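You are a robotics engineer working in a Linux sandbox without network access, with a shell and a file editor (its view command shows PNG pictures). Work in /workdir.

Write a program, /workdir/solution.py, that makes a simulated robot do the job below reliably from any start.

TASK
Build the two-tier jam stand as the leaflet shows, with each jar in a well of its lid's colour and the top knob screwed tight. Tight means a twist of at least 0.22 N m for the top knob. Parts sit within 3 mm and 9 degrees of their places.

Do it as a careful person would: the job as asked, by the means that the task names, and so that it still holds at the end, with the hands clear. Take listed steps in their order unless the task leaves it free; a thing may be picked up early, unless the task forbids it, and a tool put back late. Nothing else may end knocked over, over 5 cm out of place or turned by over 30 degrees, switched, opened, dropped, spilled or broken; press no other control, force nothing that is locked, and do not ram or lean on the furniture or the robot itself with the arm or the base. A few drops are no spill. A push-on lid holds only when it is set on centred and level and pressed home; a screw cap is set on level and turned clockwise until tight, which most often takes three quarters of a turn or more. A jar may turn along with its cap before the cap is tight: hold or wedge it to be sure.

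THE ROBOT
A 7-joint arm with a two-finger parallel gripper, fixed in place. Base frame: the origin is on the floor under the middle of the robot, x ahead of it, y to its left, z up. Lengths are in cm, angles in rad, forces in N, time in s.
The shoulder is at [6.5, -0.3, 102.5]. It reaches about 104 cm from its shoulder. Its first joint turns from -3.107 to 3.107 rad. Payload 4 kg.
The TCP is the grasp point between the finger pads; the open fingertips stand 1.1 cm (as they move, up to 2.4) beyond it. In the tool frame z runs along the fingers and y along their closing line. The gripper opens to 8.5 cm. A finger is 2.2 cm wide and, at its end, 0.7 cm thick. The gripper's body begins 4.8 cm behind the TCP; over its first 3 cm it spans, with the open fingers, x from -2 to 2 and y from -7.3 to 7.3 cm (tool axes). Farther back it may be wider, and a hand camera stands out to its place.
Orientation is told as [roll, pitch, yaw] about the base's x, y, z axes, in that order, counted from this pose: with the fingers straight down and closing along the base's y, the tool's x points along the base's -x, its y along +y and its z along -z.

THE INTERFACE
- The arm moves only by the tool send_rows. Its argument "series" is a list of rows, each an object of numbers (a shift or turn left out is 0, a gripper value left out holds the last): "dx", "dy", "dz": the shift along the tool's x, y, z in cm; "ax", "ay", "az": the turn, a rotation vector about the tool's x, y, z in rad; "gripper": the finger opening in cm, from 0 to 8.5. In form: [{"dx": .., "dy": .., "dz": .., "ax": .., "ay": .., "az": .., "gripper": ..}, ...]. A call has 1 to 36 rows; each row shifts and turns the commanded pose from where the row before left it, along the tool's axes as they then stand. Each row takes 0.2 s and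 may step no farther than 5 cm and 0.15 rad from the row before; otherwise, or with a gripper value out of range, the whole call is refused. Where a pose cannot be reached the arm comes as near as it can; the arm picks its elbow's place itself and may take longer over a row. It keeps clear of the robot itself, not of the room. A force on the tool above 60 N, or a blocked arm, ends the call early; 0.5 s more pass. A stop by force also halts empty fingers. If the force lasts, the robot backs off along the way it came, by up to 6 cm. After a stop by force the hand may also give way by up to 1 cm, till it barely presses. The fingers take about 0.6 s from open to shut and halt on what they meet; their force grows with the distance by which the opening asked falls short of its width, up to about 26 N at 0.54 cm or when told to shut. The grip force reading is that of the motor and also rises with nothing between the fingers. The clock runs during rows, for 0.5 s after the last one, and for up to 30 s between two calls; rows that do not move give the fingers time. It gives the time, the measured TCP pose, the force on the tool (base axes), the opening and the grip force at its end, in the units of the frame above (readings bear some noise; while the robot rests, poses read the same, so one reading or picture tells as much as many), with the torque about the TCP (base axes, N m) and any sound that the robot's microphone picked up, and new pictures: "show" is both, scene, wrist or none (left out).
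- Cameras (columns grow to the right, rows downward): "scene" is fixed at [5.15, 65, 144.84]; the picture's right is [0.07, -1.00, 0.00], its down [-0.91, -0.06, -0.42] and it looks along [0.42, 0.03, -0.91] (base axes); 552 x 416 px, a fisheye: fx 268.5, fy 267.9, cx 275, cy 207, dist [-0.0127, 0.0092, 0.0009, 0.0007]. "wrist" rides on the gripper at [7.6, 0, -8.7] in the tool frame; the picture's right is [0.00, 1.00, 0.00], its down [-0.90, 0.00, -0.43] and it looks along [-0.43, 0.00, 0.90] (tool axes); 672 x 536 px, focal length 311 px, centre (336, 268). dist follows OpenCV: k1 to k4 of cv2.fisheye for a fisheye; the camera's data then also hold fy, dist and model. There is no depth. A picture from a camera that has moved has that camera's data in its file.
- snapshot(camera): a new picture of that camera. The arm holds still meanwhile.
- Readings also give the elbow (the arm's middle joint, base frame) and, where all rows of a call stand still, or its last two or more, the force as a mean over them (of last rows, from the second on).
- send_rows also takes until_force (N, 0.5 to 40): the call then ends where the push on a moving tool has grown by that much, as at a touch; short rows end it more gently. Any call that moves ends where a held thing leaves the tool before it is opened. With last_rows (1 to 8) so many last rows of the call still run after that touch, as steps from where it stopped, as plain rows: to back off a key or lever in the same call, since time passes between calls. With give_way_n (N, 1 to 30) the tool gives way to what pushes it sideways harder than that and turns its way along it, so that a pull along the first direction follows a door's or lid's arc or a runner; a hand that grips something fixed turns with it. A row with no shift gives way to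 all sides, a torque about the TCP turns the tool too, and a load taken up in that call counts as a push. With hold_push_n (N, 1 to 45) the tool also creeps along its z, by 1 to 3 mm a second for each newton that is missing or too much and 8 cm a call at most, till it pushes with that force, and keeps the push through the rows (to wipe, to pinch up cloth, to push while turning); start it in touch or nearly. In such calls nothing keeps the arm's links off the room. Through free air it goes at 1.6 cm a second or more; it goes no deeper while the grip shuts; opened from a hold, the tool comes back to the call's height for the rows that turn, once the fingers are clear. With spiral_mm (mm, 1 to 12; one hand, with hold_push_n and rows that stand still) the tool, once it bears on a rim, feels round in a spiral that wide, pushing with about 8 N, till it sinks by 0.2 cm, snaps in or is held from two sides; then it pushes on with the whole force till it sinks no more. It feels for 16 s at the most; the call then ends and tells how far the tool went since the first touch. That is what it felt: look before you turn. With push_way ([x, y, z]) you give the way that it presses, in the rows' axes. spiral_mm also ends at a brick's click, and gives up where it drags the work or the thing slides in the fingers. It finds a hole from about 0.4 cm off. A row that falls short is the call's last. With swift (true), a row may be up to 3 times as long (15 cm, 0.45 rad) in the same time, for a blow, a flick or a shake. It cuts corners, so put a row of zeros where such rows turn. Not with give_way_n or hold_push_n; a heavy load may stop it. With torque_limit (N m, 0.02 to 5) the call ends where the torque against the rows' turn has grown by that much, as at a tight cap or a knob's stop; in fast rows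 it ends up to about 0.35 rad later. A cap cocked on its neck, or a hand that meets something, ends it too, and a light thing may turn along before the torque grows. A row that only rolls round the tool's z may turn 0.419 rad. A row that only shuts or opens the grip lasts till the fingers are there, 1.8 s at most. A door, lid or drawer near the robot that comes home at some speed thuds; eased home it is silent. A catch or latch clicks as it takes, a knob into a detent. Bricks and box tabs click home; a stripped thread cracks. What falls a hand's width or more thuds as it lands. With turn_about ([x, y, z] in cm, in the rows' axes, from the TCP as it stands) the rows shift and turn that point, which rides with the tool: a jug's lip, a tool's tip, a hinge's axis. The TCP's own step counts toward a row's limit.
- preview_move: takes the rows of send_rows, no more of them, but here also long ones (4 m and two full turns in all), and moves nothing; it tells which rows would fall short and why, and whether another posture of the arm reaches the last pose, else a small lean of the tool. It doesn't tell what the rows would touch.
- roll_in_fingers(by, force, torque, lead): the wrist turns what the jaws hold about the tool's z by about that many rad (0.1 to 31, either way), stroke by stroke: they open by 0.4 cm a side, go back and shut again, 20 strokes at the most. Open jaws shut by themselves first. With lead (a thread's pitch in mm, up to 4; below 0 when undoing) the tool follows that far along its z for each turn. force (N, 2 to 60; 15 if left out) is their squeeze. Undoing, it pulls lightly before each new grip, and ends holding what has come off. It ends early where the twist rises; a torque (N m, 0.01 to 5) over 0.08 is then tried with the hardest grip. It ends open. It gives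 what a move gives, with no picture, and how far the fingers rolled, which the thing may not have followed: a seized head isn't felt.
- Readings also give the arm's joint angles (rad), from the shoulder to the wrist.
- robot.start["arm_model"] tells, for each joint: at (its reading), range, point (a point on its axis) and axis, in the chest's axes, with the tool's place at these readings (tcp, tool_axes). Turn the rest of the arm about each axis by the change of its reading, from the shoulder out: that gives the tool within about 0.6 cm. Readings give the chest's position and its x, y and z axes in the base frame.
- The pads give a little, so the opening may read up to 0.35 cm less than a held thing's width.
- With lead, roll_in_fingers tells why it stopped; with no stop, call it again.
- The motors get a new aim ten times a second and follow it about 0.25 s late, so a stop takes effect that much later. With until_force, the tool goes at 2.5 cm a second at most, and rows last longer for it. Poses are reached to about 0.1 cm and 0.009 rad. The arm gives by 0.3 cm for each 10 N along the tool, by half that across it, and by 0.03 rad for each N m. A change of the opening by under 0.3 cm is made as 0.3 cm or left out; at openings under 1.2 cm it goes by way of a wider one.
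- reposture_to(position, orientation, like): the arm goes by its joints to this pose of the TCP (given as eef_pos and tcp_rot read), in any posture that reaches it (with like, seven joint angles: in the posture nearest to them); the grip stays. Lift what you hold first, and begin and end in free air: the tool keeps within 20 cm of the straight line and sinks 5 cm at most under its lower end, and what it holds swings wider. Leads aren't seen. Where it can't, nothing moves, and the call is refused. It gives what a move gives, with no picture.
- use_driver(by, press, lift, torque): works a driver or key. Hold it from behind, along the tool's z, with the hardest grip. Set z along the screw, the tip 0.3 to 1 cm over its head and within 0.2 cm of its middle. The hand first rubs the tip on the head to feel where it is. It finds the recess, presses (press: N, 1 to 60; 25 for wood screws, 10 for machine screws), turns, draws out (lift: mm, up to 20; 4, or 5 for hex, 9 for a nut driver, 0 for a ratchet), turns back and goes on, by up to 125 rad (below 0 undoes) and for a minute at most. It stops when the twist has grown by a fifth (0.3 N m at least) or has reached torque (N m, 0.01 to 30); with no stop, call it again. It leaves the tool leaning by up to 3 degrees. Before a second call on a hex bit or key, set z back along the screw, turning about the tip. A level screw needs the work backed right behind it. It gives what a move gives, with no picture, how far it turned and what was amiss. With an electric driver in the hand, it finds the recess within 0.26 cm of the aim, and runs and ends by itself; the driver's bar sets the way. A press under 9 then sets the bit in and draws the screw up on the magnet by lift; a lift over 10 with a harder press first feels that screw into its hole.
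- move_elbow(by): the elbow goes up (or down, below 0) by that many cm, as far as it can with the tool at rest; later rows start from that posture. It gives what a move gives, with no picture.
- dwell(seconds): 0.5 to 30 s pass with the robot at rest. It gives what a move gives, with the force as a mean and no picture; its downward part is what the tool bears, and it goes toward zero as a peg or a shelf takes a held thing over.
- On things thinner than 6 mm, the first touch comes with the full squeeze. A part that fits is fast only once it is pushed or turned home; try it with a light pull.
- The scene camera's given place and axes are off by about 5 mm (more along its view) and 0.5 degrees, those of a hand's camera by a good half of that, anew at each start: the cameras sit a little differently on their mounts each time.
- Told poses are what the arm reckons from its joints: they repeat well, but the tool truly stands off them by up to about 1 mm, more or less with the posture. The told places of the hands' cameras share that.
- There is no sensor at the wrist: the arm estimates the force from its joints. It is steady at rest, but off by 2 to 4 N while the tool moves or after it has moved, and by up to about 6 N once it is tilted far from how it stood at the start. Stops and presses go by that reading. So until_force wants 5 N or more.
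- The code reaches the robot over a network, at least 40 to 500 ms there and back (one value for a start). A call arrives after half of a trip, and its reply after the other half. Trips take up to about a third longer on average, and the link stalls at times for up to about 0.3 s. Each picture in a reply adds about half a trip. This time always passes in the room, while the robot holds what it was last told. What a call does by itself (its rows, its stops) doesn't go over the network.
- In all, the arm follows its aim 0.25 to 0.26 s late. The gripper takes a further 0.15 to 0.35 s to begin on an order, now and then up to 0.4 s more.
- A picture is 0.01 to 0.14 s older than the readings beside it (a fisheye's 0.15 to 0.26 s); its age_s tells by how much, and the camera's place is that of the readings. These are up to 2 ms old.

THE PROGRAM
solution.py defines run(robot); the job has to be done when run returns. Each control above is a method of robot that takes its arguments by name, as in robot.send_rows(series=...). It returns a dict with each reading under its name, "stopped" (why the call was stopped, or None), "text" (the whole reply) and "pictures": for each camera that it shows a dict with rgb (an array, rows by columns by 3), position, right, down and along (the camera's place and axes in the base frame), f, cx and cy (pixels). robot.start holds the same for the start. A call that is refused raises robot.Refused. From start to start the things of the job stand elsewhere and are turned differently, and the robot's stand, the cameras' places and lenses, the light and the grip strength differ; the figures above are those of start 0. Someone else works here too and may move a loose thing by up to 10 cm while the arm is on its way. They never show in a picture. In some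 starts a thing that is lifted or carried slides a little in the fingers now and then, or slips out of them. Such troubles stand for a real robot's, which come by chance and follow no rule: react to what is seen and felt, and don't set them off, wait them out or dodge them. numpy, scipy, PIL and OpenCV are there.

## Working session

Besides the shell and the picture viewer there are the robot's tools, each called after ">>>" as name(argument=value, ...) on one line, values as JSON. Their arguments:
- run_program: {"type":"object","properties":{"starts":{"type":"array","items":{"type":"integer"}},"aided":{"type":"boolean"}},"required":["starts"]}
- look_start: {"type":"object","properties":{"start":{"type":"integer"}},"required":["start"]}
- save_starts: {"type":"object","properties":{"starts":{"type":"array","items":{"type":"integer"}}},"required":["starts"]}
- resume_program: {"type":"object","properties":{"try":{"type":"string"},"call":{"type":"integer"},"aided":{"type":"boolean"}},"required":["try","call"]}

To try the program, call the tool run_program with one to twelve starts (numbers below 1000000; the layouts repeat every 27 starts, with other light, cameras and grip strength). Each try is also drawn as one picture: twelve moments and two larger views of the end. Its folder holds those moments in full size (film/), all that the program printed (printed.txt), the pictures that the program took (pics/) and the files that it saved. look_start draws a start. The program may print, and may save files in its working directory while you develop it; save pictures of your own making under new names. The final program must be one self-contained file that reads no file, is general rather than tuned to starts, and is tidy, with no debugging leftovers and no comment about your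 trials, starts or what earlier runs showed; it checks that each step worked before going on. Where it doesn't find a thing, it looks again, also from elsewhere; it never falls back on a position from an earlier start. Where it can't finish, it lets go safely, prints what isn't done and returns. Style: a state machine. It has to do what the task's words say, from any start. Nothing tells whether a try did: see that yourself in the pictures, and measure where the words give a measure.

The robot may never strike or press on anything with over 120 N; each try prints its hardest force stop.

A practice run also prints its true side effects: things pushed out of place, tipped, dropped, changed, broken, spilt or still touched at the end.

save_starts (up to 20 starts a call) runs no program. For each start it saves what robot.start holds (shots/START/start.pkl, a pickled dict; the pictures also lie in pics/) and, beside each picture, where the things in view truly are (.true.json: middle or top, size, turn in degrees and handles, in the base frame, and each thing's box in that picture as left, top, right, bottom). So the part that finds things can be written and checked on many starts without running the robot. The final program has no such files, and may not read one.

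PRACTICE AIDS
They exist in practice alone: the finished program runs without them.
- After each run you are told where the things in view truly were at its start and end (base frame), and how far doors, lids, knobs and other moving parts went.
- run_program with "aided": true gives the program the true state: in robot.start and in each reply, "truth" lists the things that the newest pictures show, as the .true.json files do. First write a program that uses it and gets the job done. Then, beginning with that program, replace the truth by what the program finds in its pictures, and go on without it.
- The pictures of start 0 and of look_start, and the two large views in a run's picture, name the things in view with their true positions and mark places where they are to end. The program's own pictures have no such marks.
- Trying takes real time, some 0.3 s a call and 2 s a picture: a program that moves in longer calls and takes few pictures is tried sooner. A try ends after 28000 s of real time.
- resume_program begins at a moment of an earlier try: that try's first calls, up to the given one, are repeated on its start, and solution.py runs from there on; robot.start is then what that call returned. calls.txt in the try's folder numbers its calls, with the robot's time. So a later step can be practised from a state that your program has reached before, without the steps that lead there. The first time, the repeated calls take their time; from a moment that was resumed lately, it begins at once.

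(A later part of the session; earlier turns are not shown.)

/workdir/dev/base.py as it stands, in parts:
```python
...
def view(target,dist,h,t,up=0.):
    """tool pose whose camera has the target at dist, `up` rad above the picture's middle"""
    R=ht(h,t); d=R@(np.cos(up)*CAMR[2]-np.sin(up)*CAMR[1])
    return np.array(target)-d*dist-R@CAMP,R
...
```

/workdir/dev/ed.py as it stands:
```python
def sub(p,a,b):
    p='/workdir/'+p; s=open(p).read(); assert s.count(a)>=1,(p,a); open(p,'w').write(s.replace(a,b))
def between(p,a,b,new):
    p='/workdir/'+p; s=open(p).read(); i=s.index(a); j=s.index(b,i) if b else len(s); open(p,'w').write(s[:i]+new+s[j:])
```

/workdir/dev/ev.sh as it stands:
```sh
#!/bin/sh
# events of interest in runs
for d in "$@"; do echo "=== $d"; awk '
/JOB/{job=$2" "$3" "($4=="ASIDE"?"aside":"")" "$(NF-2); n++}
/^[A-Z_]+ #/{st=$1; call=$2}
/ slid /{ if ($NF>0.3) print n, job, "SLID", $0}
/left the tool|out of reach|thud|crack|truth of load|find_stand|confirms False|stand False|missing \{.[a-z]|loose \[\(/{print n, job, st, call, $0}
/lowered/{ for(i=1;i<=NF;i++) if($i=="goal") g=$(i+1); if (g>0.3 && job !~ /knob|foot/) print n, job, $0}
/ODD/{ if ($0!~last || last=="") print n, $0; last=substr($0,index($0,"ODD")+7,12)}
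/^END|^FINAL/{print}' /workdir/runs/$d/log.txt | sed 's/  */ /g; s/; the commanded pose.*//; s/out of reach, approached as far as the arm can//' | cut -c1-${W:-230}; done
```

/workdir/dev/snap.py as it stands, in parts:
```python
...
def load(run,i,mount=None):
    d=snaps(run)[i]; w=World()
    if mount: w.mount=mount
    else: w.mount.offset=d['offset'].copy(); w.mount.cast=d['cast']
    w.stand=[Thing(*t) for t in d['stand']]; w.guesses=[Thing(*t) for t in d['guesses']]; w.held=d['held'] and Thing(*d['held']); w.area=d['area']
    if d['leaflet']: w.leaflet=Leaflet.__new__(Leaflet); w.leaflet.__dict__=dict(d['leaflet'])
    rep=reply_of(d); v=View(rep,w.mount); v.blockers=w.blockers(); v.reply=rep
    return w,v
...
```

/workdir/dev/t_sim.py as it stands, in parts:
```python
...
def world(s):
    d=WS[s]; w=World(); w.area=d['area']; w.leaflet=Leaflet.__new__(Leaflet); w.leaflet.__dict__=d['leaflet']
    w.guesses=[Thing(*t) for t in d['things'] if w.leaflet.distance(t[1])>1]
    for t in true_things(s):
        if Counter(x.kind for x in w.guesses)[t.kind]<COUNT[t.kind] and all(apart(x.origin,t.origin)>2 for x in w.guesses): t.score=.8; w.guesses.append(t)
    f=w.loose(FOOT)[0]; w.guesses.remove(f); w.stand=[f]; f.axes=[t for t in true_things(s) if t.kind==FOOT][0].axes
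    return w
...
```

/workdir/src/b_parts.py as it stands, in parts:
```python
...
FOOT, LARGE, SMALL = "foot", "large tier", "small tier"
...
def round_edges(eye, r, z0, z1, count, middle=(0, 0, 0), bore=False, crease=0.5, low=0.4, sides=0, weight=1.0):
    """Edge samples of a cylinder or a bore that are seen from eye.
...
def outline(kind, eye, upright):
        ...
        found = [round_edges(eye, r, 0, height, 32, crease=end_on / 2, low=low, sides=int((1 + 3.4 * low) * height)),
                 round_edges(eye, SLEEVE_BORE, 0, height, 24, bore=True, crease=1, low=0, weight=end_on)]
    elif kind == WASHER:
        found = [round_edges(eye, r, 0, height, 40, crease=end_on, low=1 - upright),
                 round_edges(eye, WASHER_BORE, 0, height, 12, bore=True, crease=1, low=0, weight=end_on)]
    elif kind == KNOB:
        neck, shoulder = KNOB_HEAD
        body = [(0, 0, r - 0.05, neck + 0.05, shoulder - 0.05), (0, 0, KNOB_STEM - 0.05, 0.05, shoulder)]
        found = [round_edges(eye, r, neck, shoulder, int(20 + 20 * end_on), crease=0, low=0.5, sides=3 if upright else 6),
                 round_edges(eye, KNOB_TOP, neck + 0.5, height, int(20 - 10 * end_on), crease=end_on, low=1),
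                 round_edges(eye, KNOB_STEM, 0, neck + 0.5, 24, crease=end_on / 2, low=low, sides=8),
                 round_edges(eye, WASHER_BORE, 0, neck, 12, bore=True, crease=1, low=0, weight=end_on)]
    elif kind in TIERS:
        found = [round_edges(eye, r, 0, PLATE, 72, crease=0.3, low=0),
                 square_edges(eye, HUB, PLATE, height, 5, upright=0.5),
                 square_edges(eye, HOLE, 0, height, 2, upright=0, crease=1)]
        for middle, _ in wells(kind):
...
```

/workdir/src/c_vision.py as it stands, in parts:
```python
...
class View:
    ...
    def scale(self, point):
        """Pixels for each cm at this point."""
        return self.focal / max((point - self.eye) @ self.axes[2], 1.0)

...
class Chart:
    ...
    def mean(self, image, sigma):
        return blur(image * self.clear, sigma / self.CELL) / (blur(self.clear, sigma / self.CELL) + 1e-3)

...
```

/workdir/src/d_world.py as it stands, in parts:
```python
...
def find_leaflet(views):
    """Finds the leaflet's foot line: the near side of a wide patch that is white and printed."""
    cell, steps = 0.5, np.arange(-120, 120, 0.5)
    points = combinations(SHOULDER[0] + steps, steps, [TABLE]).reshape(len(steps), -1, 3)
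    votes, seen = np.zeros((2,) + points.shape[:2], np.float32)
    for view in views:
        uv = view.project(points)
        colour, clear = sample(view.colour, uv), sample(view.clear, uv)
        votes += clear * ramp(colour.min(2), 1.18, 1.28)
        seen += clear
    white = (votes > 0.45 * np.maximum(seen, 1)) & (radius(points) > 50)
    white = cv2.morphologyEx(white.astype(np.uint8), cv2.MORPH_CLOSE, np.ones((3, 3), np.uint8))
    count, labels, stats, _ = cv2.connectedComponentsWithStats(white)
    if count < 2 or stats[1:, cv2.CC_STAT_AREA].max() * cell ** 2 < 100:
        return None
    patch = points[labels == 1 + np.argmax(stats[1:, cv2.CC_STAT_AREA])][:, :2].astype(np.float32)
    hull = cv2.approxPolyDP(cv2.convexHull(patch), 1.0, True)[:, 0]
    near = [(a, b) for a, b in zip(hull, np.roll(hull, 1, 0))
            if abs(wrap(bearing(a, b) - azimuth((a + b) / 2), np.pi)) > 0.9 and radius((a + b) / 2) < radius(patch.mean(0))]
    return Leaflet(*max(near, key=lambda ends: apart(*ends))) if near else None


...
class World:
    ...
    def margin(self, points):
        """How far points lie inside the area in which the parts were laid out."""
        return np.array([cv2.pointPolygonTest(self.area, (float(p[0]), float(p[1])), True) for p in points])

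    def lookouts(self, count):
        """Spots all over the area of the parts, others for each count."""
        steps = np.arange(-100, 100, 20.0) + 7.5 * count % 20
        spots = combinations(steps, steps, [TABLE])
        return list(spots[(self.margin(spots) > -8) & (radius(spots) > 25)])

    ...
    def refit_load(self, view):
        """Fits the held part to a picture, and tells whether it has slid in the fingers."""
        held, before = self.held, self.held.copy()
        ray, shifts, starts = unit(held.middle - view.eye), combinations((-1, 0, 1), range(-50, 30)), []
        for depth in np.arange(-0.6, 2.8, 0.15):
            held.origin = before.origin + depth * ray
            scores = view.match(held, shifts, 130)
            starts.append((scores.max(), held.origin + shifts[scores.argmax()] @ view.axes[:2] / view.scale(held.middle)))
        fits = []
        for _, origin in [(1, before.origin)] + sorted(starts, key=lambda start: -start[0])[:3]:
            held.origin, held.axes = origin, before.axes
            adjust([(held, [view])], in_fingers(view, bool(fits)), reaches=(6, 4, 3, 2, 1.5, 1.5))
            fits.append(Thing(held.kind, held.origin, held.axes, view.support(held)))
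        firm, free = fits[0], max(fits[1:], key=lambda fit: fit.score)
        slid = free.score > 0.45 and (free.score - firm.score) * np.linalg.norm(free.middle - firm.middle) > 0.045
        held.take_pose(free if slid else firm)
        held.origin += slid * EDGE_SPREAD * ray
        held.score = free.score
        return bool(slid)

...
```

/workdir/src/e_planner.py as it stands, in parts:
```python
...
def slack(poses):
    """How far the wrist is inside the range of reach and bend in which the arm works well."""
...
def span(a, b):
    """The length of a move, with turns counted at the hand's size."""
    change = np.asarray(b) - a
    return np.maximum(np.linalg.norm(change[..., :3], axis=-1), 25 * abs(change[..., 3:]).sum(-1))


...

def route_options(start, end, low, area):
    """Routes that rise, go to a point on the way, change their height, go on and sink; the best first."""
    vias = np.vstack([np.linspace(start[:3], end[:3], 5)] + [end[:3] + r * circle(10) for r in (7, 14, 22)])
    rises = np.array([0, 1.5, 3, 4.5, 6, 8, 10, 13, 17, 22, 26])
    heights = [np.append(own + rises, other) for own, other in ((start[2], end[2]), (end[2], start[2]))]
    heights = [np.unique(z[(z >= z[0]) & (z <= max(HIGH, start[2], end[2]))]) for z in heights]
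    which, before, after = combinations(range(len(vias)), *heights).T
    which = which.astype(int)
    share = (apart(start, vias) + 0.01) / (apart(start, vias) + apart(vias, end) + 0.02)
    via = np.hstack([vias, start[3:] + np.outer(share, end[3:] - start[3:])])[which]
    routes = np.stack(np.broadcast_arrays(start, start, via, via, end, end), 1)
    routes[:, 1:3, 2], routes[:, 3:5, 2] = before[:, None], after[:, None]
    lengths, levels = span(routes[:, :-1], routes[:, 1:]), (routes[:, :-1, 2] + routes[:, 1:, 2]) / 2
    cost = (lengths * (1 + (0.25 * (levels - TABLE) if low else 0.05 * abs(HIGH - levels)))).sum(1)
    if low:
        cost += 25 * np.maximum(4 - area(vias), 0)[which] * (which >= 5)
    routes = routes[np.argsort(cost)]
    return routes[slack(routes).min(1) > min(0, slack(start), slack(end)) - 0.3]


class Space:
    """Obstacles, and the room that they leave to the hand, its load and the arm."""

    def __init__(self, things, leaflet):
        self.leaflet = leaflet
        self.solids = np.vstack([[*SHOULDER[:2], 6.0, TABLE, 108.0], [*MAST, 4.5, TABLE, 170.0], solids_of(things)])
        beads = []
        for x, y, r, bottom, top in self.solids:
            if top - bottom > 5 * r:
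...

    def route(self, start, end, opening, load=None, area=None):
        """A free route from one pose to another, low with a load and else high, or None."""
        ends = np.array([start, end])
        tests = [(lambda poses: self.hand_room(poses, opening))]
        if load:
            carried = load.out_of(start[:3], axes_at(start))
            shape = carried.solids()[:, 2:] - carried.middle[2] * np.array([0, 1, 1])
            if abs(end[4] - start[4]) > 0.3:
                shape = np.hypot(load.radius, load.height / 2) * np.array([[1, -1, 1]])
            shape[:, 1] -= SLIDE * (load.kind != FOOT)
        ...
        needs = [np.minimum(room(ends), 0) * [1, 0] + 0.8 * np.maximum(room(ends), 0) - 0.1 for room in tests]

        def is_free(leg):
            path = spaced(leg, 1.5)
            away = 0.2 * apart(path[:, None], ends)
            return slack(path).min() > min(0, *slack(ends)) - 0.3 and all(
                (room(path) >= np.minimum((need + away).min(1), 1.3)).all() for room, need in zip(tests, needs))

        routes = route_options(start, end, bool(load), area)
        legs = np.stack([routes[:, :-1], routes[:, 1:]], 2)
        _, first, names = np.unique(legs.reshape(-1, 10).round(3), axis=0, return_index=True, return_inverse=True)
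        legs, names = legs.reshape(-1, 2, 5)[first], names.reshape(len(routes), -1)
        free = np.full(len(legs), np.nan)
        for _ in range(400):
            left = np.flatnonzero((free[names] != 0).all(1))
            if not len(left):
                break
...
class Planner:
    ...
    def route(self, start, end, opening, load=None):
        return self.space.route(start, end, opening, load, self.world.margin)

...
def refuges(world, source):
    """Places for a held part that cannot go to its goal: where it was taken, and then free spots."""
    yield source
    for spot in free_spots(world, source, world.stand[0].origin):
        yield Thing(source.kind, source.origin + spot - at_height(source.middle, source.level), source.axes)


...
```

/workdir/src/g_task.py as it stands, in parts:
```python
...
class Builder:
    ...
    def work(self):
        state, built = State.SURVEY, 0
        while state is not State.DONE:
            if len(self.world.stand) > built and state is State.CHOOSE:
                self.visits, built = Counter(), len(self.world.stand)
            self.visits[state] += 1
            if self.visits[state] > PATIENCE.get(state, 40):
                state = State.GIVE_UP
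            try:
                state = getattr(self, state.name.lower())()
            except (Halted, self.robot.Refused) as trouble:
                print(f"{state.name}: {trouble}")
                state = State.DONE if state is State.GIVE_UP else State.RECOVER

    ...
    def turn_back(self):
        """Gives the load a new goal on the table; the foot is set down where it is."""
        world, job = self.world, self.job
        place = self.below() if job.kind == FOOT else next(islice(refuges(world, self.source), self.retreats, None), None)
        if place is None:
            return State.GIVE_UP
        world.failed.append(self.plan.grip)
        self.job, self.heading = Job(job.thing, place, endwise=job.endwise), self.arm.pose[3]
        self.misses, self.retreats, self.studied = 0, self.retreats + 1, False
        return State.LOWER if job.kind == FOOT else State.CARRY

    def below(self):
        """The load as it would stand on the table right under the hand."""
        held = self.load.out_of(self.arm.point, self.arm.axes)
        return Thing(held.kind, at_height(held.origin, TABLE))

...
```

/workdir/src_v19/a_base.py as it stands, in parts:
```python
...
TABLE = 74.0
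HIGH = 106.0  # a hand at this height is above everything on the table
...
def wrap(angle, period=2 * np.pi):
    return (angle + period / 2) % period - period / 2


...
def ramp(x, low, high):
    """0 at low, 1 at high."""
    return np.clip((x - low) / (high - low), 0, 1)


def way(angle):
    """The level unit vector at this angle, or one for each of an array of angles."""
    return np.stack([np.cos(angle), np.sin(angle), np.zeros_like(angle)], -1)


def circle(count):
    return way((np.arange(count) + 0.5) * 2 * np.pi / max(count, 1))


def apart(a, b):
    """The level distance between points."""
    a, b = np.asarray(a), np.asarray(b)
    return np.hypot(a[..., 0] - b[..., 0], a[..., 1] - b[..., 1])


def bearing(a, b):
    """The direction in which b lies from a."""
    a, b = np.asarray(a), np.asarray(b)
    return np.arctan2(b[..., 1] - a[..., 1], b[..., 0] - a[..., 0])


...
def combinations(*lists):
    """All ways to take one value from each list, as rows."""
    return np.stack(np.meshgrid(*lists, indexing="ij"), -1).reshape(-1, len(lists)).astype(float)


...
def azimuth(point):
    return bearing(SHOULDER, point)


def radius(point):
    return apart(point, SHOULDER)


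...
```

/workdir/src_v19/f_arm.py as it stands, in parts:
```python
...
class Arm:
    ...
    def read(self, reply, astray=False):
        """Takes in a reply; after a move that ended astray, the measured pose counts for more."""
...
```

```bash
cd /workdir && python - <<'E'
exec(open('/workdir/dev/ed.py').read())
sub('src/d_world.py','''    def lookouts(self, count):''','''    def inland(self, points):
        """How far points lie behind the near side of that area, where the table ends."""
        return np.max([self.margin(points - back * way(azimuth(points))) for back in (0, 10, 20)], 0)

    def lookouts(self, count):''')
between('src/e_planner.py','def route_options(','class Space:','''def route_options(start, end, inland=None):
    """Routes that rise, go to a point on the way, change their height, go on and sink; the best first.

    An empty hand keeps high. For a load, inland tells how far points are from the table's
    edge: it keeps low, and most so near the edge.
    """
    vias = np.vstack([np.linspace(start[:3], end[:3], 5)] + [end[:3] + r * circle(10) for r in (7, 14, 22)])
    rises = np.array([0, 1.5, 3, 4.5, 6, 8, 10, 13, 17, 22, 26])
    heights = [np.append(own + rises, other) for own, other in ((start[2], end[2]), (end[2], start[2]))]
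    heights = [np.unique(z[(z >= z[0]) & (z <= max(HIGH, start[2], end[2]))]) for z in heights]
    which, before, after = combinations(range(len(vias)), *heights).T
    which = which.astype(int)
    share = (apart(start, vias) + 0.01) / (apart(start, vias) + apart(vias, end) + 0.02)
    via = np.hstack([vias, start[3:] + np.outer(share, end[3:] - start[3:])])[which]
    routes = np.stack(np.broadcast_arrays(start, start, via, via, end, end), 1)
    routes[:, 1:3, 2], routes[:, 3:5, 2] = before[:, None], after[:, None]
    lengths, levels = span(routes[:, :-1], routes[:, 1:]), (routes[:, :-1, 2] + routes[:, 1:, 2]) / 2
    if inland:
        corners = np.stack(np.broadcast_arrays(start[:3], start[:3], vias, vias, end[:3], end[:3]), 1)
        safety = inland((corners[:, :-1] + corners[:, 1:]).reshape(-1, 3) / 2).reshape(-1, 5)[which]
        tolls = (levels - TABLE) * (0.15 + 0.6 * ramp(safety, 17, 0)) + 10 * ramp(safety, 3, -3)
    else:
        tolls = 0.05 * abs(HIGH - levels)
    routes = routes[np.argsort((lengths * (1 + tolls)).sum(1))]
    return routes[slack(routes).min(1) > min(0, slack(start), slack(end)) - 0.3]


''')
sub('src/e_planner.py','''    def route(self, start, end, opening, load=None, area=None):
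        """A free route from one pose to another, low with a load and else high, or None."""''','''    def route(self, start, end, opening, load=None, inland=None):
        """The best free route from one pose to another, or None."""''')
sub('src/e_planner.py',"route_options(start, end, bool(load), area)","route_options(start, end, load and inland)")
sub('src/e_planner.py',"load, self.world.margin)","load, self.world.inland)")
E
time python dev/t_over.py
```

```text
STUCK 21
STUCK 12
STUCK 19
red jar       n48 rows 38 all: over loose 0.06 stand 0.33 h 8.0 | early: loose 0.06 stand 0.06 h 6.8 risk 2.6 3.3 cpu 0.8
orange jar    n48 rows 40 all: over loose 0.11 stand 0.32 h 8.4 | early: loose 0.13 stand 0.05 h 7.4 risk 3.0 4.1 cpu 1.4
purple jar    n48 rows 43 all: over loose 0.01 stand 0.31 h 12.0 | early: loose 0.01 stand 0.01 h 6.0 risk 2.8 2.4 cpu 1.2
large tier    n12 rows 42 all: over loose 0.39 stand 0.41 h 14.1 | early: loose 0.10 stand 0.14 h 9.8 risk 5.1 4.0 cpu 0.3
small tier    n12 rows 42 all: over loose 0.28 stand 0.31 h 14.0 | early: loose 0.04 stand 0.00 h 8.5 risk 3.1 3.2 cpu 0.3
black sleeve  n12 rows 40 all: over loose 0.06 stand 0.36 h 10.6 | early: loose 0.06 stand 0.10 h 6.6 risk 2.8 3.4 cpu 2.0
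brass sleeve  n12 rows 39 all: over loose 0.06 stand 0.26 h 12.5 | early: loose 0.10 stand 0.04 h 7.2 risk 3.1 2.8 cpu 1.4
green sleeve  n11 rows 42 all: over loose 0.00 stand 0.21 h 12.8 | early: loose 0.00 stand 0.00 h 4.3 risk 2.1 1.1 cpu 1.4
washer        n11 rows 49 all: over loose 0.01 stand 0.21 h 12.0 | early: loose 0.03 stand 0.00 h 3.1 risk 2.7 1.9 cpu 1.4
top knob      n9 rows 38 all: over loose 0.00 stand 0.26 h 14.1 | early: loose 0.00 stand 0.02 h 7.8 risk 3.8 3.7 cpu 0.3
asides 29
real	1m46.555s
user	3m24.505s
sys	0m2.090s
```

```bash
cd /workdir && python - <<'E'
exec(open('/workdir/dev/ed.py').read())
sub('src/e_planner.py',"route_options(start, end, load and inland)","route_options(start, end, load and (lambda points: inland(points) + load.radius))")
sub('src/e_planner.py',"ramp(safety, 17, 0)) + 10 * ramp(safety, 3, -3)","ramp(safety, 19, 2)) + 10 * ramp(safety, 5, -1)")
sub('src/g_task.py','''            except (Halted, self.robot.Refused) as trouble:
                print(f"{state.name}: {trouble}")''','''            except (Halted, self.robot.Refused, ArithmeticError, LookupError, ValueError, cv2.error) as trouble:
                print(f"{state.name}: {trouble}")''')
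E
awk 'length>120{print FILENAME": "FNR": "length}' src/*.py; time python dev/t_over.py | grep tier
```

```text
src/b_parts.py: 127: 122
src/d_world.py: 43: 124
src/d_world.py: 240: 122
src/g_task.py: 266: 122
large tier    n12 rows 42 all: over loose 0.46 stand 0.28 h 12.2 | early: loose 0.18 stand 0.04 h 8.4 risk 4.9 3.0 cpu 0.4
small tier    n12 rows 45 all: over loose 0.31 stand 0.28 h 12.6 | early: loose 0.08 stand 0.00 h 6.6 risk 3.0 2.0 cpu 0.4
real	1m47.265s
user	3m25.497s
sys	0m2.352s
```

```bash
cd /workdir && python - <<'E'
exec(open('/workdir/dev/ed.py').read())
sub('src/b_parts.py','''        found = [round_edges(eye, r, neck, shoulder, int(20 + 20 * end_on), crease=0, low=0.5, sides=3 if upright else 6),''','''        found = [round_edges(eye, r, neck, shoulder, int(20 + 20 * end_on), crease=0, low=0.5, sides=6 - 3 * upright),''')
sub('src/d_world.py','''    near = [(a, b) for a, b in zip(hull, np.roll(hull, 1, 0))
            if abs(wrap(bearing(a, b) - azimuth((a + b) / 2), np.pi)) > 0.9 and radius((a + b) / 2) < radius(patch.mean(0))]
''','''    near = [(a, b) for a, b in zip(hull, np.roll(hull, 1, 0)) if radius((a + b) / 2) < radius(patch.mean(0))
            and abs(wrap(bearing(a, b) - azimuth((a + b) / 2), np.pi)) > 0.9]
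''')
sub('src/d_world.py','''            starts.append((scores.max(), held.origin + shifts[scores.argmax()] @ view.axes[:2] / view.scale(held.middle)))
''','''            sideways = shifts[scores.argmax()] @ view.axes[:2] / view.scale(held.middle)
            starts.append((scores.max(), held.origin + sideways))
''')
sub('src/g_task.py','''        place = self.below() if job.kind == FOOT else next(islice(refuges(world, self.source), self.retreats, None), None)
''','''        untried = islice(refuges(world, self.source), self.retreats, None)
        place = self.below() if job.kind == FOOT else next(untried, None)
''')
E
./build.sh hook
```

```text
2514 solution.py
```

>>> run_program(starts=[47,48,49,50,51,52,53,28], aided=true)

```text
start 47: the program ran to its end; ended at 1617 s after 563 calls; force stops 0; side effects: none; picture: runs/029_start47/film.png
truly, at the start (base frame, cm): jam stand foot middle [43.7, 38.3, 84.3], turned -46.0 degrees; large tier middle [22.4, 57.0, 75.4], turned -51.0 degrees; small tier middle [63.9, 30.3, 75.4], turned -47.0 degrees; strawberry jam jar middle [64.1, -7.4, 76.1], turned 150.0 degrees; marmalade jar middle [73.2, 19.9, 76.1], turned 152.0 degrees; strawberry jam jar middle [40.6, 22.7, 76.1], turned 150.0 degrees; marmalade jar middle [46.9, 15.8, 76.1], turned -14.0 degrees; strawberry jam jar middle [54.3, 44.5, 76.1], turned -3.0 degrees; marmalade jar middle [54.9, 1.0, 76.1], turned -126.0 degrees; strawberry jam jar middle [51.3, 22.6, 76.1], turned 54.0 degrees; marmalade jar middle [68.3, 6.3, 76.1], turned -157.0 degrees; grape jelly jar middle [32.7, 24.1, 76.1], turned -44.0 degrees; grape jelly jar middle [77.1, 7.9, 76.1], turned 22.0 degrees; grape jelly jar middle [46.0, 58.3, 76.1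], turned 59.0 degrees; grape jelly jar middle [60.2, 9.2, 76.1], turned -90.0 degrees; short black sleeve middle [0.7, 55.1, 75.0], turned 89.0 degrees
truly, at the end (base frame, cm): large tier middle [43.7, 38.3, 79.4], turned -137.0 degrees; small tier middle [43.7, 38.3, 87.4], turned 39.0 degrees; strawberry jam jar middle [37.5, 32.3, 80.8], turned -127.0 degrees; marmalade jar middle [52.4, 38.0, 80.8], turned -169.0 degrees; strawberry jam jar middle [50.1, 44.2, 80.8], turned 149.0 degrees; strawberry jam jar middle [49.7, 32.0, 80.8], turned 22.0 degrees; marmalade jar middle [35.1, 38.5, 80.8], turned -74.0 degrees; strawberry jam jar middle [37.8, 44.7, 80.8], turned 54.0 degrees; marmalade jar middle [43.5, 29.6, 80.8], turned -125.0 degrees; grape jelly jar middle [47.6, 41.4, 88.8], turned -71.0 degrees; grape jelly jar middle [40.0, 35.1, 88.8], turned 61.0 degrees; grape jelly jar middle [40.5, 42.2, 88.8], turned 9.0 degrees; grape jelly jar middle [46.9, 34.4, 88.8], turned -28.0 degrees; green sleeve middle [43.7, 38.3, 90.5], turned -126.0 degrees; thick washer middle [43.8, 38.3, 92.6], turned 170.0 degrees; top knob middle [43.7, 38.3, 94.8], turned 111.0 degrees
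The stand is built, with each jar in its well and the knob tight.
end {'study': 1, 'grasp': 22, 'lower': 22, 'inspect': 3, 'tighten': 12}

start 48: the program ran to its end; ended at 1502 s after 500 calls; force stops 0; side effects: none; picture: runs/029_start48/film.png
truly, at the start (base frame, cm): jam stand foot middle [47.0, 46.5, 84.3], turned -6.0 degrees; large tier middle [27.2, 63.0, 75.4], turned 30.0 degrees; small tier middle [75.0, 24.1, 75.4], turned -144.0 degrees; strawberry jam jar middle [72.0, 1.5, 76.1], turned 66.0 degrees; marmalade jar middle [69.6, 38.3, 76.1], turned -57.0 degrees; strawberry jam jar middle [40.3, 20.9, 76.1], turned -44.0 degrees; marmalade jar middle [43.8, 14.7, 76.1], turned -38.0 degrees; strawberry jam jar middle [56.8, 18.0, 76.1], turned -25.0 degrees; marmalade jar middle [30.5, 38.6, 76.1], turned -21.0 degrees; strawberry jam jar middle [60.2, 38.1, 76.1], turned 5.0 degrees; marmalade jar middle [45.9, 7.0, 76.1], turned 47.0 degrees; grape jelly jar middle [35.1, 32.6, 76.1], turned -68.0 degrees; grape jelly jar middle [61.5, -7.7, 76.1], turned 14.0 degrees; grape jelly jar middle [52.3, 11.0, 76.1], turned 19.0 degrees; grape jelly jar middle [61.6, 3.3, 76.1], turned -106.0 degrees; short black sleeve middle [9.9, 72.9, 75.0], turned -91.0 degrees
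truly, at the end (base frame, cm): large tier middle [47.0, 46.5, 79.4], turned -6.0 degrees; small tier middle [47.0, 46.5, 87.4], turned -97.0 degrees; strawberry jam jar middle [46.0, 38.0, 80.8], turned 108.0 degrees; marmalade jar middle [41.6, 53.4, 80.8], turned -46.0 degrees; strawberry jam jar middle [55.7, 45.5, 80.8], turned -50.0 degrees; marmalade jar middle [52.4, 39.7, 80.8], turned -4.0 degrees; strawberry jam jar middle [38.4, 47.5, 80.8], turned 12.0 degrees; marmalade jar middle [53.8, 51.9, 80.8], turned -17.0 degrees; strawberry jam jar middle [48.0, 55.2, 80.8], turned 24.0 degrees; marmalade jar middle [40.3, 41.1, 80.8], turned 115.0 degrees; grape jelly jar middle [47.5, 51.5, 88.8], turned -50.0 degrees; grape jelly jar middle [46.4, 41.5, 88.8], turned 83.0 degrees; grape jelly jar middle [51.9, 45.9, 88.8], turned 36.0 degrees; grape jelly jar middle [42.0, 47.2, 88.8], turned -73.0 degrees; green sleeve middle [47.0, 46.6, 90.5], turned -5.0 degrees; thick washer middle [47.0, 46.5, 92.6], turned -153.0 degrees
The stand is built, with each jar in its well and the knob tight.
end {'study': 1, 'grasp': 19, 'lower': 19, 'inspect': 3, 'tighten': 12}

start 49: the program ran to its end; ended at 1498 s after 553 calls; force stops 0; side effects: none; picture: runs/029_start49/film.png
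truly, at the start (base frame, cm): jam stand foot middle [45.0, 42.1, 84.3], turned 41.0 degrees; large tier middle [26.2, 68.3, 75.4], turned -21.0 degrees; small tier middle [68.8, 36.6, 75.4], turned 43.0 degrees; strawberry jam jar middle [70.1, 11.2, 76.1], turned -179.0 degrees; marmalade jar middle [48.6, 14.7, 76.1], turned -100.0 degrees; strawberry jam jar middle [54.1, 32.5, 76.1], turned -173.0 degrees; marmalade jar middle [43.5, 21.5, 76.1], turned -43.0 degrees; strawberry jam jar middle [60.1, 53.5, 76.1], turned 161.0 degrees; marmalade jar middle [55.7, 21.6, 76.1], turned 57.0 degrees; strawberry jam jar middle [62.0, 8.0, 76.1], turned -40.0 degrees; marmalade jar middle [80.0, 5.5, 76.1], turned -4.0 degrees; grape jelly jar middle [28.9, 36.1, 76.1], turned 114.0 degrees; grape jelly jar middle [76.9, 18.9, 76.1], turned 108.0 degrees; grape jelly jar middle [65.0, 1.2, 76.1], turned 14.0 degrees; grape jelly jar middle [59.0, 14.5, 76.1], turned -24.0 degrees; short black sleeve middle [38.5, 52.9, 75.0], turned -138.0 degrees
truly, at the end (base frame, cm): large tier middle [45.0, 42.1, 79.4], turned -49.0 degrees; small tier middle [45.0, 42.1, 87.4], turned 44.0 degrees; strawberry jam jar middle [38.5, 36.4, 80.8], turned -107.0 degrees; marmalade jar middle [36.4, 42.7, 80.8], turned -71.0 degrees; strawberry jam jar middle [39.3, 48.6, 80.8], turned -167.0 degrees; marmalade jar middle [45.7, 50.8, 80.8], turned -34.0 degrees; strawberry jam jar middle [51.7, 47.7, 80.8], turned -136.0 degrees; marmalade jar middle [53.7, 41.4, 80.8], turned 120.0 degrees; strawberry jam jar middle [50.7, 35.5, 80.8], turned 19.0 degrees; marmalade jar middle [44.4, 33.5, 80.8], turned 33.0 degrees; grape jelly jar middle [48.6, 45.5, 88.8], turned 118.0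 degrees; grape jelly jar middle [48.5, 38.5, 88.8], turned 166.0 degrees; grape jelly jar middle [41.4, 38.6, 88.8], turned 59.0 degrees; grape jelly jar middle [41.6, 45.6, 88.8], turned 42.0 degrees; green sleeve middle [45.1, 42.1, 90.5], turned 175.0 degrees; thick washer middle [45.0, 42.0, 92.6], turned -42.0 degrees
The stand is built, with each jar in its well and the knob tight.
end {'study': 1, 'grasp': 22, 'lower': 22, 'inspect': 3, 'tighten': 12}

start 50: the program ran to its end; ended at 1677 s after 601 calls; force stops 0; side effects: none; picture: runs/029_start50/film.png
truly, at the start (base frame, cm): jam stand foot middle [46.5, 36.7, 84.3], turned -45.0 degrees; large tier middle [25.3, 63.3, 75.4], turned 123.0 degrees; small tier middle [81.9, 28.5, 75.4], turned -52.0 degrees; strawberry jam jar middle [84.6, 9.8, 76.1], turned 80.0 degrees; marmalade jar middle [58.3, 30.6, 76.1], turned 45.0 degrees; strawberry jam jar middle [63.7, 9.6, 76.1], turned 102.0 degrees; marmalade jar middle [37.9, 27.7, 76.1], turned 81.0 degrees; strawberry jam jar middle [29.8, 21.1, 76.1], turned -35.0 degrees; marmalade jar middle [56.7, 43.4, 76.1], turned -58.0 degrees; strawberry jam jar middle [53.2, 11.1, 76.1], turned -38.0 degrees; marmalade jar middle [71.8, 15.2, 76.1], turned 120.0 degrees; grape jelly jar middle [40.4, 47.9, 76.1], turned -51.0 degrees; grape jelly jar middle [71.7, -7.1, 76.1], turned 49.0 degrees; grape jelly jar middle [47.9, 17.6, 76.1], turned -61.0 degrees; grape jelly jar middle [61.4, 23.8, 76.1], turned -55.0 degrees; short black sleeve middle [31.8, 44.3, 75.0], turned 29.0 degrees
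truly, at the end (base frame, cm): large tier middle [46.5, 36.8, 79.4], turned 134.0 degrees; small tier middle [46.5, 36.7, 87.4], turned 41.0 degrees; strawberry jam jar middle [40.3, 30.7, 80.8], turned 145.0 degrees; marmalade jar middle [46.7, 45.5, 80.8], turned 60.0 degrees; strawberry jam jar middle [40.4, 43.0, 80.8], turned 128.0 degrees; marmalade jar middle [37.9, 36.9, 80.8], turned 89.0 degrees; strawberry jam jar middle [52.7, 42.8, 80.8], turned -19.0 degrees; marmalade jar middle [55.1, 36.6, 80.8], turned -30.0 degrees; strawberry jam jar middle [52.5, 30.5, 80.8], turned -5.0 degrees; marmalade jar middle [46.3, 28.0, 80.8], turned 141.0 degrees; grape jelly jar middle [50.3, 40.0, 88.8], turned -78.0 degrees; grape jelly jar middle [42.8, 33.4, 88.8], turned 98.0 degrees; grape jelly jar middle [43.3, 40.4, 88.8], turned -7.0 degrees; grape jelly jar middle [49.8, 33.0, 88.8], turned -66.0 degrees; green sleeve middle [46.6, 36.7, 90.5], turned 160.0 degrees; thick washer middle [46.6, 36.8, 92.6], turned 77.0 degrees
The stand is built, with each jar in its well and the knob tight.
end {'study': 1, 'grasp': 23, 'lower': 24, 'inspect': 3, 'tighten': 11}

start 51: the program ran to its end; ended at 1397 s after 547 calls; force stops 0; side effects: none; picture: runs/029_start51/film.png
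truly, at the start (base frame, cm): jam stand foot middle [48.3, 44.3, 84.3], turned -42.0 degrees; large tier middle [30.4, 71.7, 75.4], turned 53.0 degrees; small tier middle [84.4, 35.5, 75.4], turned -140.0 degrees; strawberry jam jar middle [68.6, 16.7, 76.1], turned -170.0 degrees; marmalade jar middle [64.8, 44.8, 76.1], turned 153.0 degrees; strawberry jam jar middle [41.4, 24.0, 76.1], turned -40.0 degrees; marmalade jar middle [46.3, 30.0, 76.1], turned -89.0 degrees; strawberry jam jar middle [45.4, 59.1, 76.1], turned 118.0 degrees; marmalade jar middle [37.1, 37.0, 76.1], turned -131.0 degrees; strawberry jam jar middle [60.8, 11.4, 76.1], turned -93.0 degrees; marmalade jar middle [57.4, 28.4, 76.1], turned -61.0 degrees; grape jelly jar middle [67.9, 4.2, 76.1], turned -32.0 degrees; grape jelly jar middle [62.5, 33.7, 76.1], turned 97.0 degrees; grape jelly jar middle [91.0, 22.5, 76.1], turned -23.0 degrees; grape jelly jar middle [50.5, 23.5, 76.1], turned 21.0 degrees; short black sleeve middle [16.9, 56.7, 75.0], turned 35.0 degrees
truly, at the end (base frame, cm): large tier middle [48.3, 44.3, 79.4], turned 47.0 degrees; small tier middle [48.3, 44.3, 87.4], turned -129.0 degrees; strawberry jam jar middle [41.9, 50.2, 80.8], turned -162.0 degrees; marmalade jar middle [57.0, 44.7, 80.8], turned -131.0 degrees; strawberry jam jar middle [54.8, 38.5, 80.8], turned -23.0 degrees; marmalade jar middle [48.7, 35.7, 80.8], turned -85.0 degrees; strawberry jam jar middle [54.2, 50.6, 80.8], turned 89.0 degrees; marmalade jar middle [39.7, 43.9, 80.8], turned -130.0 degrees; strawberry jam jar middle [42.4, 37.9, 80.8], turned -91.0 degrees; marmalade jar middle [47.9, 53.0, 80.8], turned -41.0 degrees; grape jelly jar middle [44.5, 47.3, 88.8], turned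 45.0 degrees; grape jelly jar middle [51.4, 48.1, 88.8], turned 127.0 degrees; grape jelly jar middle [45.3, 40.4, 88.8], turned 8.0 degrees; grape jelly jar middle [52.2, 41.2, 88.8], turned 7.0 degrees; green sleeve middle [48.4, 44.3, 90.5], turned 7.0 degrees; thick washer middle [48.4, 44.3, 92.6], turned 118.0 degrees
The stand is built, with each jar in its well and the knob tight.
end {'study': 1, 'grasp': 22, 'lower': 21, 'inspect': 3, 'tighten': 11}

start 52: the program ran to its end; ended at 1641 s after 704 calls; force stops 0; side effects: none; picture: runs/029_start52/film.png
truly, at the start (base frame, cm): jam stand foot middle [29.9, 39.4, 84.3], turned -153.0 degrees; large tier middle [14.6, 65.9, 75.4], turned 47.0 degrees; small tier middle [58.1, 34.3, 75.4], turned -43.0 degrees; strawberry jam jar middle [58.3, 0.5, 76.1], turned -59.0 degrees; marmalade jar middle [75.6, 17.2, 76.1], turned 139.0 degrees; strawberry jam jar middle [37.2, 52.4, 76.1], turned 163.0 degrees; marmalade jar middle [29.6, 16.2, 76.1], turned -172.0 degrees; strawberry jam jar middle [51.0, 45.4, 76.1], turned -113.0 degrees; marmalade jar middle [67.4, 11.4, 76.1], turned -76.0 degrees; strawberry jam jar middle [41.0, 19.8, 76.1], turned 70.0 degrees; marmalade jar middle [68.4, 23.4, 76.1], turned 176.0 degrees; grape jelly jar middle [38.4, 13.0, 76.1], turned -8.0 degrees; grape jelly jar middle [58.1, 17.4, 76.1], turned 135.0 degrees; grape jelly jar middle [47.7, 52.8, 76.1], turned 13.0 degrees; grape jelly jar middle [49.7, 13.5, 76.1], turned -92.0 degrees; short black sleeve middle [11.0, 42.3, 75.0], turned 34.0 degrees
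truly, at the end (base frame, cm): jam stand foot middle [29.9, 39.4, 84.3], turned -153.0 degrees; large tier middle [29.9, 39.5, 79.4], turned 28.0 degrees; small tier middle [29.9, 39.4, 87.4], turned 31.0 degrees; strawberry jam jar middle [22.3, 35.4, 80.8], turned 10.0 degrees; marmalade jar middle [27.3, 31.2, 80.8], turned 151.0 degrees; strawberry jam jar middle [37.6, 43.6, 80.8], turned 161.0 degrees; marmalade jar middle [21.7, 42.1, 80.8], turned -15.0 degrees; strawberry jam jar middle [34.0, 31.8, 80.8], turned 89.0 degrees; marmalade jar middle [38.2, 36.9, 80.8], turned -140.0 degrees; grape jelly jar middle [27.4, 43.6, 88.8], turned 49.0 degrees; grape jelly jar middle [25.6, 36.8, 88.8], turned 164.0 degrees; grape jelly jar middle [34.3, 41.9, 88.8], turned 18.0 degrees; grape jelly jar middle [32.6, 35.1, 88.8], turned -41.0 degrees; long brass sleeve middle [29.9, 39.5, 83.4], turned -90.0 degrees; green sleeve middle [58.0, 20.1, 75.7], turned -51.0 degrees; thick washer middle [4.7, 46.6, 74.4], turned 31.0 degrees
Not done: not on the stand: 1 x orange jar, 1 x green sleeve, 1 x washer, 1 x top knob; the knob is not tight
end {'study': 1, 'grasp': 29, 'lower': 29, 'inspect': 2, 'search': 6}

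start 53: the program ran to its end; ended at 1597 s after 613 calls; force stops 0; side effects: none; picture: runs/029_start53/film.png
truly, at the start (base frame, cm): jam stand foot middle [50.4, 48.3, 84.3], turned -96.0 degrees; large tier middle [23.3, 63.9, 75.4], turned -40.0 degrees; small tier middle [82.8, 31.5, 75.4], turned 157.0 degrees; strawberry jam jar middle [68.3, 5.3, 76.1], turned 159.0 degrees; marmalade jar middle [60.9, 35.1, 76.1], turned 28.0 degrees; strawberry jam jar middle [33.2, 27.4, 76.1], turned 132.0 degrees; marmalade jar middle [60.9, 9.7, 76.1], turned 39.0 degrees; strawberry jam jar middle [58.5, 27.0, 76.1], turned 37.0 degrees; marmalade jar middle [53.0, 20.1, 76.1], turned 53.0 degrees; strawberry jam jar middle [82.0, 13.2, 76.1], turned 37.0 degrees; marmalade jar middle [66.8, 17.2, 76.1], turned -156.0 degrees; grape jelly jar middle [45.9, 15.1, 76.1], turned -144.0 degrees; grape jelly jar middle [75.3, 2.4, 76.1], turned 109.0 degrees; grape jelly jar middle [46.9, 26.1, 76.1], turned 151.0 degrees; grape jelly jar middle [69.7, 38.0, 76.1], turned -159.0 degrees; short black sleeve middle [15.1, 42.2, 75.0], turned -163.0 degrees
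truly, at the end (base frame, cm): large tier middle [47.4, 45.4, 79.4], turned -22.0 degrees; small tier middle [47.4, 45.4, 87.4], turned 157.0 degrees; strawberry jam jar middle [39.4, 48.6, 80.8], turned -152.0 degrees; marmalade jar middle [55.5, 48.7, 80.8], turned 99.0 degrees; strawberry jam jar middle [55.5, 42.1, 80.8], turned 155.0 degrees; marmalade jar middle [39.4, 42.0, 80.8], turned 81.0 degrees; strawberry jam jar middle [50.7, 53.4, 80.8], turned 45.0 degrees; marmalade jar middle [44.1, 53.4, 80.8], turned 103.0 degrees; strawberry jam jar middle [44.1, 37.3, 80.8], turned 71.0 degrees; marmalade jar middle [50.8, 37.4, 80.8], turned -130.0 degrees; grape jelly jar middle [42.7, 47.4, 88.8], turned -143.0 degrees; grape jelly jar middle [45.4, 40.7, 88.8], turned 152.0 degrees; grape jelly jar middle [49.3, 49.9, 88.8], turned 167.0 degrees; grape jelly jar middle [52.0, 43.5, 88.8], turned -100.0 degrees; green sleeve middle [47.3, 45.3, 90.5], turned 40.0 degrees; thick washer middle [47.4, 45.4, 92.6], turned -36.0 degrees
The stand is built, with each jar in its well and the knob tight.
end {'study': 2, 'grasp': 22, 'lower': 26, 'inspect': 3, 'tighten': 12}

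start 28: the program ran to its end; ended at 1929 s after 743 calls; force stops 0; side effects: none; picture: runs/029_start28/film.png
truly, at the start (base frame, cm): jam stand foot middle [54.9, 22.3, 84.3], turned -54.0 degrees; large tier middle [35.1, 53.7, 75.4], turned 45.0 degrees; small tier middle [73.7, 14.6, 75.4], turned -44.0 degrees; strawberry jam jar middle [64.2, -22.9, 76.1], turned 88.0 degrees; marmalade jar middle [85.9, 5.5, 76.1], turned 40.0 degrees; strawberry jam jar middle [42.6, 12.6, 76.1], turned -80.0 degrees; marmalade jar middle [58.1, -12.2, 76.1], turned 130.0 degrees; strawberry jam jar middle [36.1, 22.9, 76.1], turned 140.0 degrees; marmalade jar middle [60.7, -2.4, 76.1], turned -145.0 degrees; strawberry jam jar middle [84.5, -9.4, 76.1], turned 9.0 degrees; marmalade jar middle [61.3, 7.1, 76.1], turned -132.0 degrees; grape jelly jar middle [55.3, 2.8, 76.1], turned -149.0 degrees; grape jelly jar middle [69.6, -12.7, 76.1], turned 43.0 degrees; grape jelly jar middle [40.0, 31.9, 76.1], turned -127.0 degrees; grape jelly jar middle [51.1, 38.5, 76.1], turned -67.0 degrees; short black sleeve middle [30.0, 19.2, 75.0], turned -62.0 degrees
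truly, at the end (base frame, cm): large tier middle [54.8, 22.2, 79.4], turned -54.0 degrees; small tier middle [54.9, 22.2, 87.4], turned -54.0 degrees; strawberry jam jar middle [47.8, 17.1, 80.8], turned 102.0 degrees; marmalade jar middle [46.3, 23.5, 80.8], turned 95.0 degrees; strawberry jam jar middle [61.8, 27.3, 80.8], turned -88.0 degrees; marmalade jar middle [53.4, 13.6, 80.8], turned 158.0 degrees; strawberry jam jar middle [59.9, 15.1, 80.8], turned 118.0 degrees; marmalade jar middle [56.1, 30.8, 80.8], turned -140.0 degrees; strawberry jam jar middle [49.7, 29.2, 80.8], turned 33.0 degrees; marmalade jar middle [63.5, 20.8, 80.8], turned -119.0 degrees; grape jelly jar middle [51.9, 26.3, 88.8], turned -154.0 degrees; grape jelly jar middle [50.7, 19.2, 88.8], turned 78.0 degrees; grape jelly jar middle [57.7, 18.2, 88.8], turned -166.0 degrees; grape jelly jar middle [58.8, 25.1, 88.8], turned -112.0 degrees; green sleeve middle [54.8, 22.1, 90.5], turned 138.0 degrees; thick washer middle [54.8, 22.2, 92.6], turned -58.0 degrees
CARRY: stopped in row 5: the held thing left the tool; the commanded pose is now the measured one
The large tier has slipped out of the fingers.
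CARRY: stopped in row 19: the held thing left the tool; the commanded pose is now the measured one
The small tier has slipped out of the fingers.
The stand is built, with each jar in its well and the knob tight.
end {'study': 2, 'grasp': 24, 'lower': 25, 'recover': 2, 'search': 2, 'inspect': 3, 'tighten': 11}
```

```bash
cd /workdir; df -h . | tail -1; cp -r runs/029_start* keep/ 2>&1 | tail -2; ls runs/029_start52 | tr '\n' ' '; dev/ev.sh 029_start52; grep -n "JOB\|jars \[" runs/029_start52/log.txt | cut -c1-150
```

```text
/dev/vda        252G  9.6G   72G  12% /
calls.txt film film.png log.txt pics printed.txt snaps000.pkl snaps001.pkl snaps002.pkl snaps003.pkl snaps004.pkl snaps005.pkl snaps006.pkl snaps007.pkl snaps008.pkl solution.py states.pkl === 029_start52
9 orange jar t-0.15 lowered err[0.08, 0.04, 0.13] tilt 0/1.5 above goal 0.31 [0.4, -0.7, 5.6]
14 red jar t0.15 SLID load err[0.02, -0.06, -0.02] tilt 2/2.3 True sup 0.86 cov 0.64 slid 0.91
17 small tier t0.60 lowered err[0.12, -0.02, 0.38] tilt 0/0.1 dyaw -0.3 above goal 0.38 [-0.2, 0.7, 3.6]
21 purple jar t0.30 INSPECT #458 jars [0.77, 1.0, 0.75, 0.74, 0.71, 0.64, 0.63, 0.84, 0.84, 0.83, 0.83] loose [('orange jar', [38.39, 36.45, 79.11], 0.78)]
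24 green sleeve aside t0.30 SLID load n/a True sup 0.50 cov 0.63 slid 1.18
27 top knob aside t0.30 SLID load n/a True sup 0.49 cov 0.79 slid 1.77
28 top knob aside t0.30 SLID load n/a True sup 0.54 cov 0.62 slid 0.72
30 top knob aside t0.30 SLID load n/a True sup 0.53 cov 0.60 slid 0.67
END real 3226 cpu 195 {'survey': 1, 'choose': 40, 'study': 1, 'approach': 30, 'grasp': 29, 'carry': 29, 'align': 29, 'lower': 29, 'release': 29, 'check': 29, 'inspect': 2, 'search': 6, 'give_up': 1}
23:  JOB brass sleeve ASIDE from[20.6, 30.1, 74.0] lean 0.0>0.0 score 0.69 to[50.0, 22.0, 74.0] grip h0.52 t0.00 cpu 0.5
44:  JOB green sleeve ASIDE from[41.3, 46.3, 74.0] lean 0.0>0.0 score 0.84 to[46.0, 28.0, 74.0] grip h0.00 t0.30 cpu 0.3
65:  JOB black sleeve  from[11.1, 42.3, 74.0] lean 0.0>0.0 score 0.75 to[30.0, 39.3, 76.0] grip h1.07 t0.93 cpu 1.8
89:  JOB red jar ASIDE from[37.2, 52.4, 74.0] lean 0.0>0.0 score 0.86 to[32.0, 58.0, 74.0] grip h0.00 t0.30 cpu 0.3
97:  JOB red jar ASIDE from[30.3, 56.8, 74.0] lean 0.0>0.0 score 0.67 to[14.0, 48.0, 74.0] grip h0.00 t0.30 cpu 1.3
118:  JOB red jar ASIDE from[14.0, 48.0, 74.0] lean 0.0>0.0 score 0.86 to[32.0, 58.0, 74.0] grip h0.00 t0.30 cpu 1.3
139:  JOB large tier  from[14.7, 65.7, 74.0] lean 0.0>0.0 score 0.70 to[30.0, 39.4, 78.0] grip h0.96 t0.93 cpu 1.1
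163:  JOB red jar  from[31.9, 58.0, 74.0] lean 0.0>0.0 score 0.89 to[37.4, 44.0, 78.7] grip h0.00 t0.15 cpu 0.2
194:  JOB orange jar  from[29.6, 16.1, 74.0] lean 0.0>0.0 score 0.76 to[32.0, 47.9, 78.7] grip h0.26 t-0.15 cpu 0.3
225:  JOB red jar  from[51.1, 45.3, 74.0] lean 0.0>0.0 score 0.87 to[25.5, 46.9, 78.6] grip h0.00 t0.15 cpu 0.3
256:  JOB orange jar  from[68.4, 23.4, 74.0] lean 0.0>0.0 score 0.77 to[38.4, 37.0, 78.6] grip h0.00 t0.15 cpu 0.2
286:  JOB orange jar  from[67.4, 11.3, 74.0] lean 0.0>0.0 score 0.77 to[21.7, 42.0, 78.7] grip h0.00 t0.15 cpu 0.4
316:  JOB red jar  from[40.9, 19.8, 74.0] lean 0.0>0.0 score 0.82 to[33.8, 31.6, 78.9] grip h0.00 t0.15 cpu 0.2
347:  JOB red jar  from[58.3, 0.4, 74.0] lean 0.0>0.0 score 0.84 to[22.2, 35.6, 79.0] grip h-0.00 t0.15 cpu 0.3
377:  JOB orange jar  from[75.6, 17.1, 74.0] lean 0.0>0.0 score 0.86 to[27.5, 31.2, 79.0] grip h-0.53 t0.30 cpu 0.5
417:    jars [0.86, 0.78, 0.84, 0.75, 0.76, 0.83, 0.77, 0.73] loose []
419:  JOB brass sleeve  from[50.0, 21.9, 74.0] lean 0.0>0.0 score 0.75 to[30.0, 39.5, 80.8] grip h-1.06 t0.60 cpu 0.4
444:  JOB small tier  from[58.1, 34.2, 74.0] lean 0.0>0.0 score 0.77 to[29.9, 39.4, 86.0] grip h0.25 t0.60 cpu 0.3
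469:  JOB purple jar  from[47.9, 52.9, 74.0] lean 0.0>0.0 score 0.81 to[34.3, 42.0, 86.7] grip h0.00 t0.15 cpu 0.3
499:  JOB purple jar  from[38.3, 13.1, 74.0] lean 0.0>0.0 score 0.86 to[27.4, 43.7, 86.8] grip h0.26 t0.00 cpu 0.3
530:  JOB purple jar  from[49.7, 13.4, 74.0] lean 0.0>0.0 score 0.85 to[32.6, 35.0, 86.8] grip h0.26 t0.00 cpu 0.2
561:  JOB purple jar  from[58.1, 17.3, 74.0] lean 0.0>0.0 score 0.83 to[25.7, 36.7, 86.8] grip h-0.00 t0.30 cpu 0.3
601:    jars [0.77, 1.0, 0.75, 0.74, 0.71, 0.64, 0.63, 0.84, 0.84, 0.83, 0.83] loose [('orange jar', [38.39, 36.45, 79.11], 0.78)]
603:  JOB green sleeve ASIDE from[46.0, 28.0, 74.0] lean 0.0>0.0 score 0.84 to[50.0, 30.0, 74.0] grip h0.00 t0.30 cpu 2.3
624:  JOB green sleeve ASIDE from[50.0, 30.0, 74.0] lean 0.0>0.0 score 0.61 to[54.0, 28.0, 74.0] grip h0.00 t0.30 cpu 2.1
646:  JOB green sleeve ASIDE from[54.0, 28.0, 74.0] lean 0.0>0.0 score 0.65 to[56.0, 24.0, 74.0] grip h0.00 t0.30 cpu 2.1
667:  JOB green sleeve ASIDE from[56.0, 23.9, 74.0] lean 0.0>0.0 score 0.69 to[58.0, 20.0, 74.0] grip h-0.00 t0.30 cpu 2.1
688:  JOB top knob ASIDE from[15.7, 33.5, 74.0] lean 0.0>0.0 score 0.73 to[14.0, 56.0, 74.0] grip h-1.32 t0.30 cpu 2.6
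710:  JOB top knob ASIDE from[14.0, 55.9, 74.0] lean 0.0>0.0 score 0.68 to[18.0, 58.0, 74.0] grip h0.00 t0.30 cpu 2.1
732:  JOB top knob ASIDE from[18.2, 58.1, 74.0] lean 0.0>0.0 score 0.64 to[14.0, 56.0, 74.0] grip h0.00 t0.30 cpu 2.0
754:  JOB top knob ASIDE from[14.1, 56.1, 74.0] lean 0.0>0.0 score 0.51 to[18.0, 58.0, 74.0] grip h0.00 t0.30 cpu 2.3
776:  JOB top knob ASIDE from[18.1, 58.0, 74.0] lean 0.0>0.0 score 0.61 to[14.0, 56.0, 74.0] grip h0.00 t0.30 cpu 2.3
```

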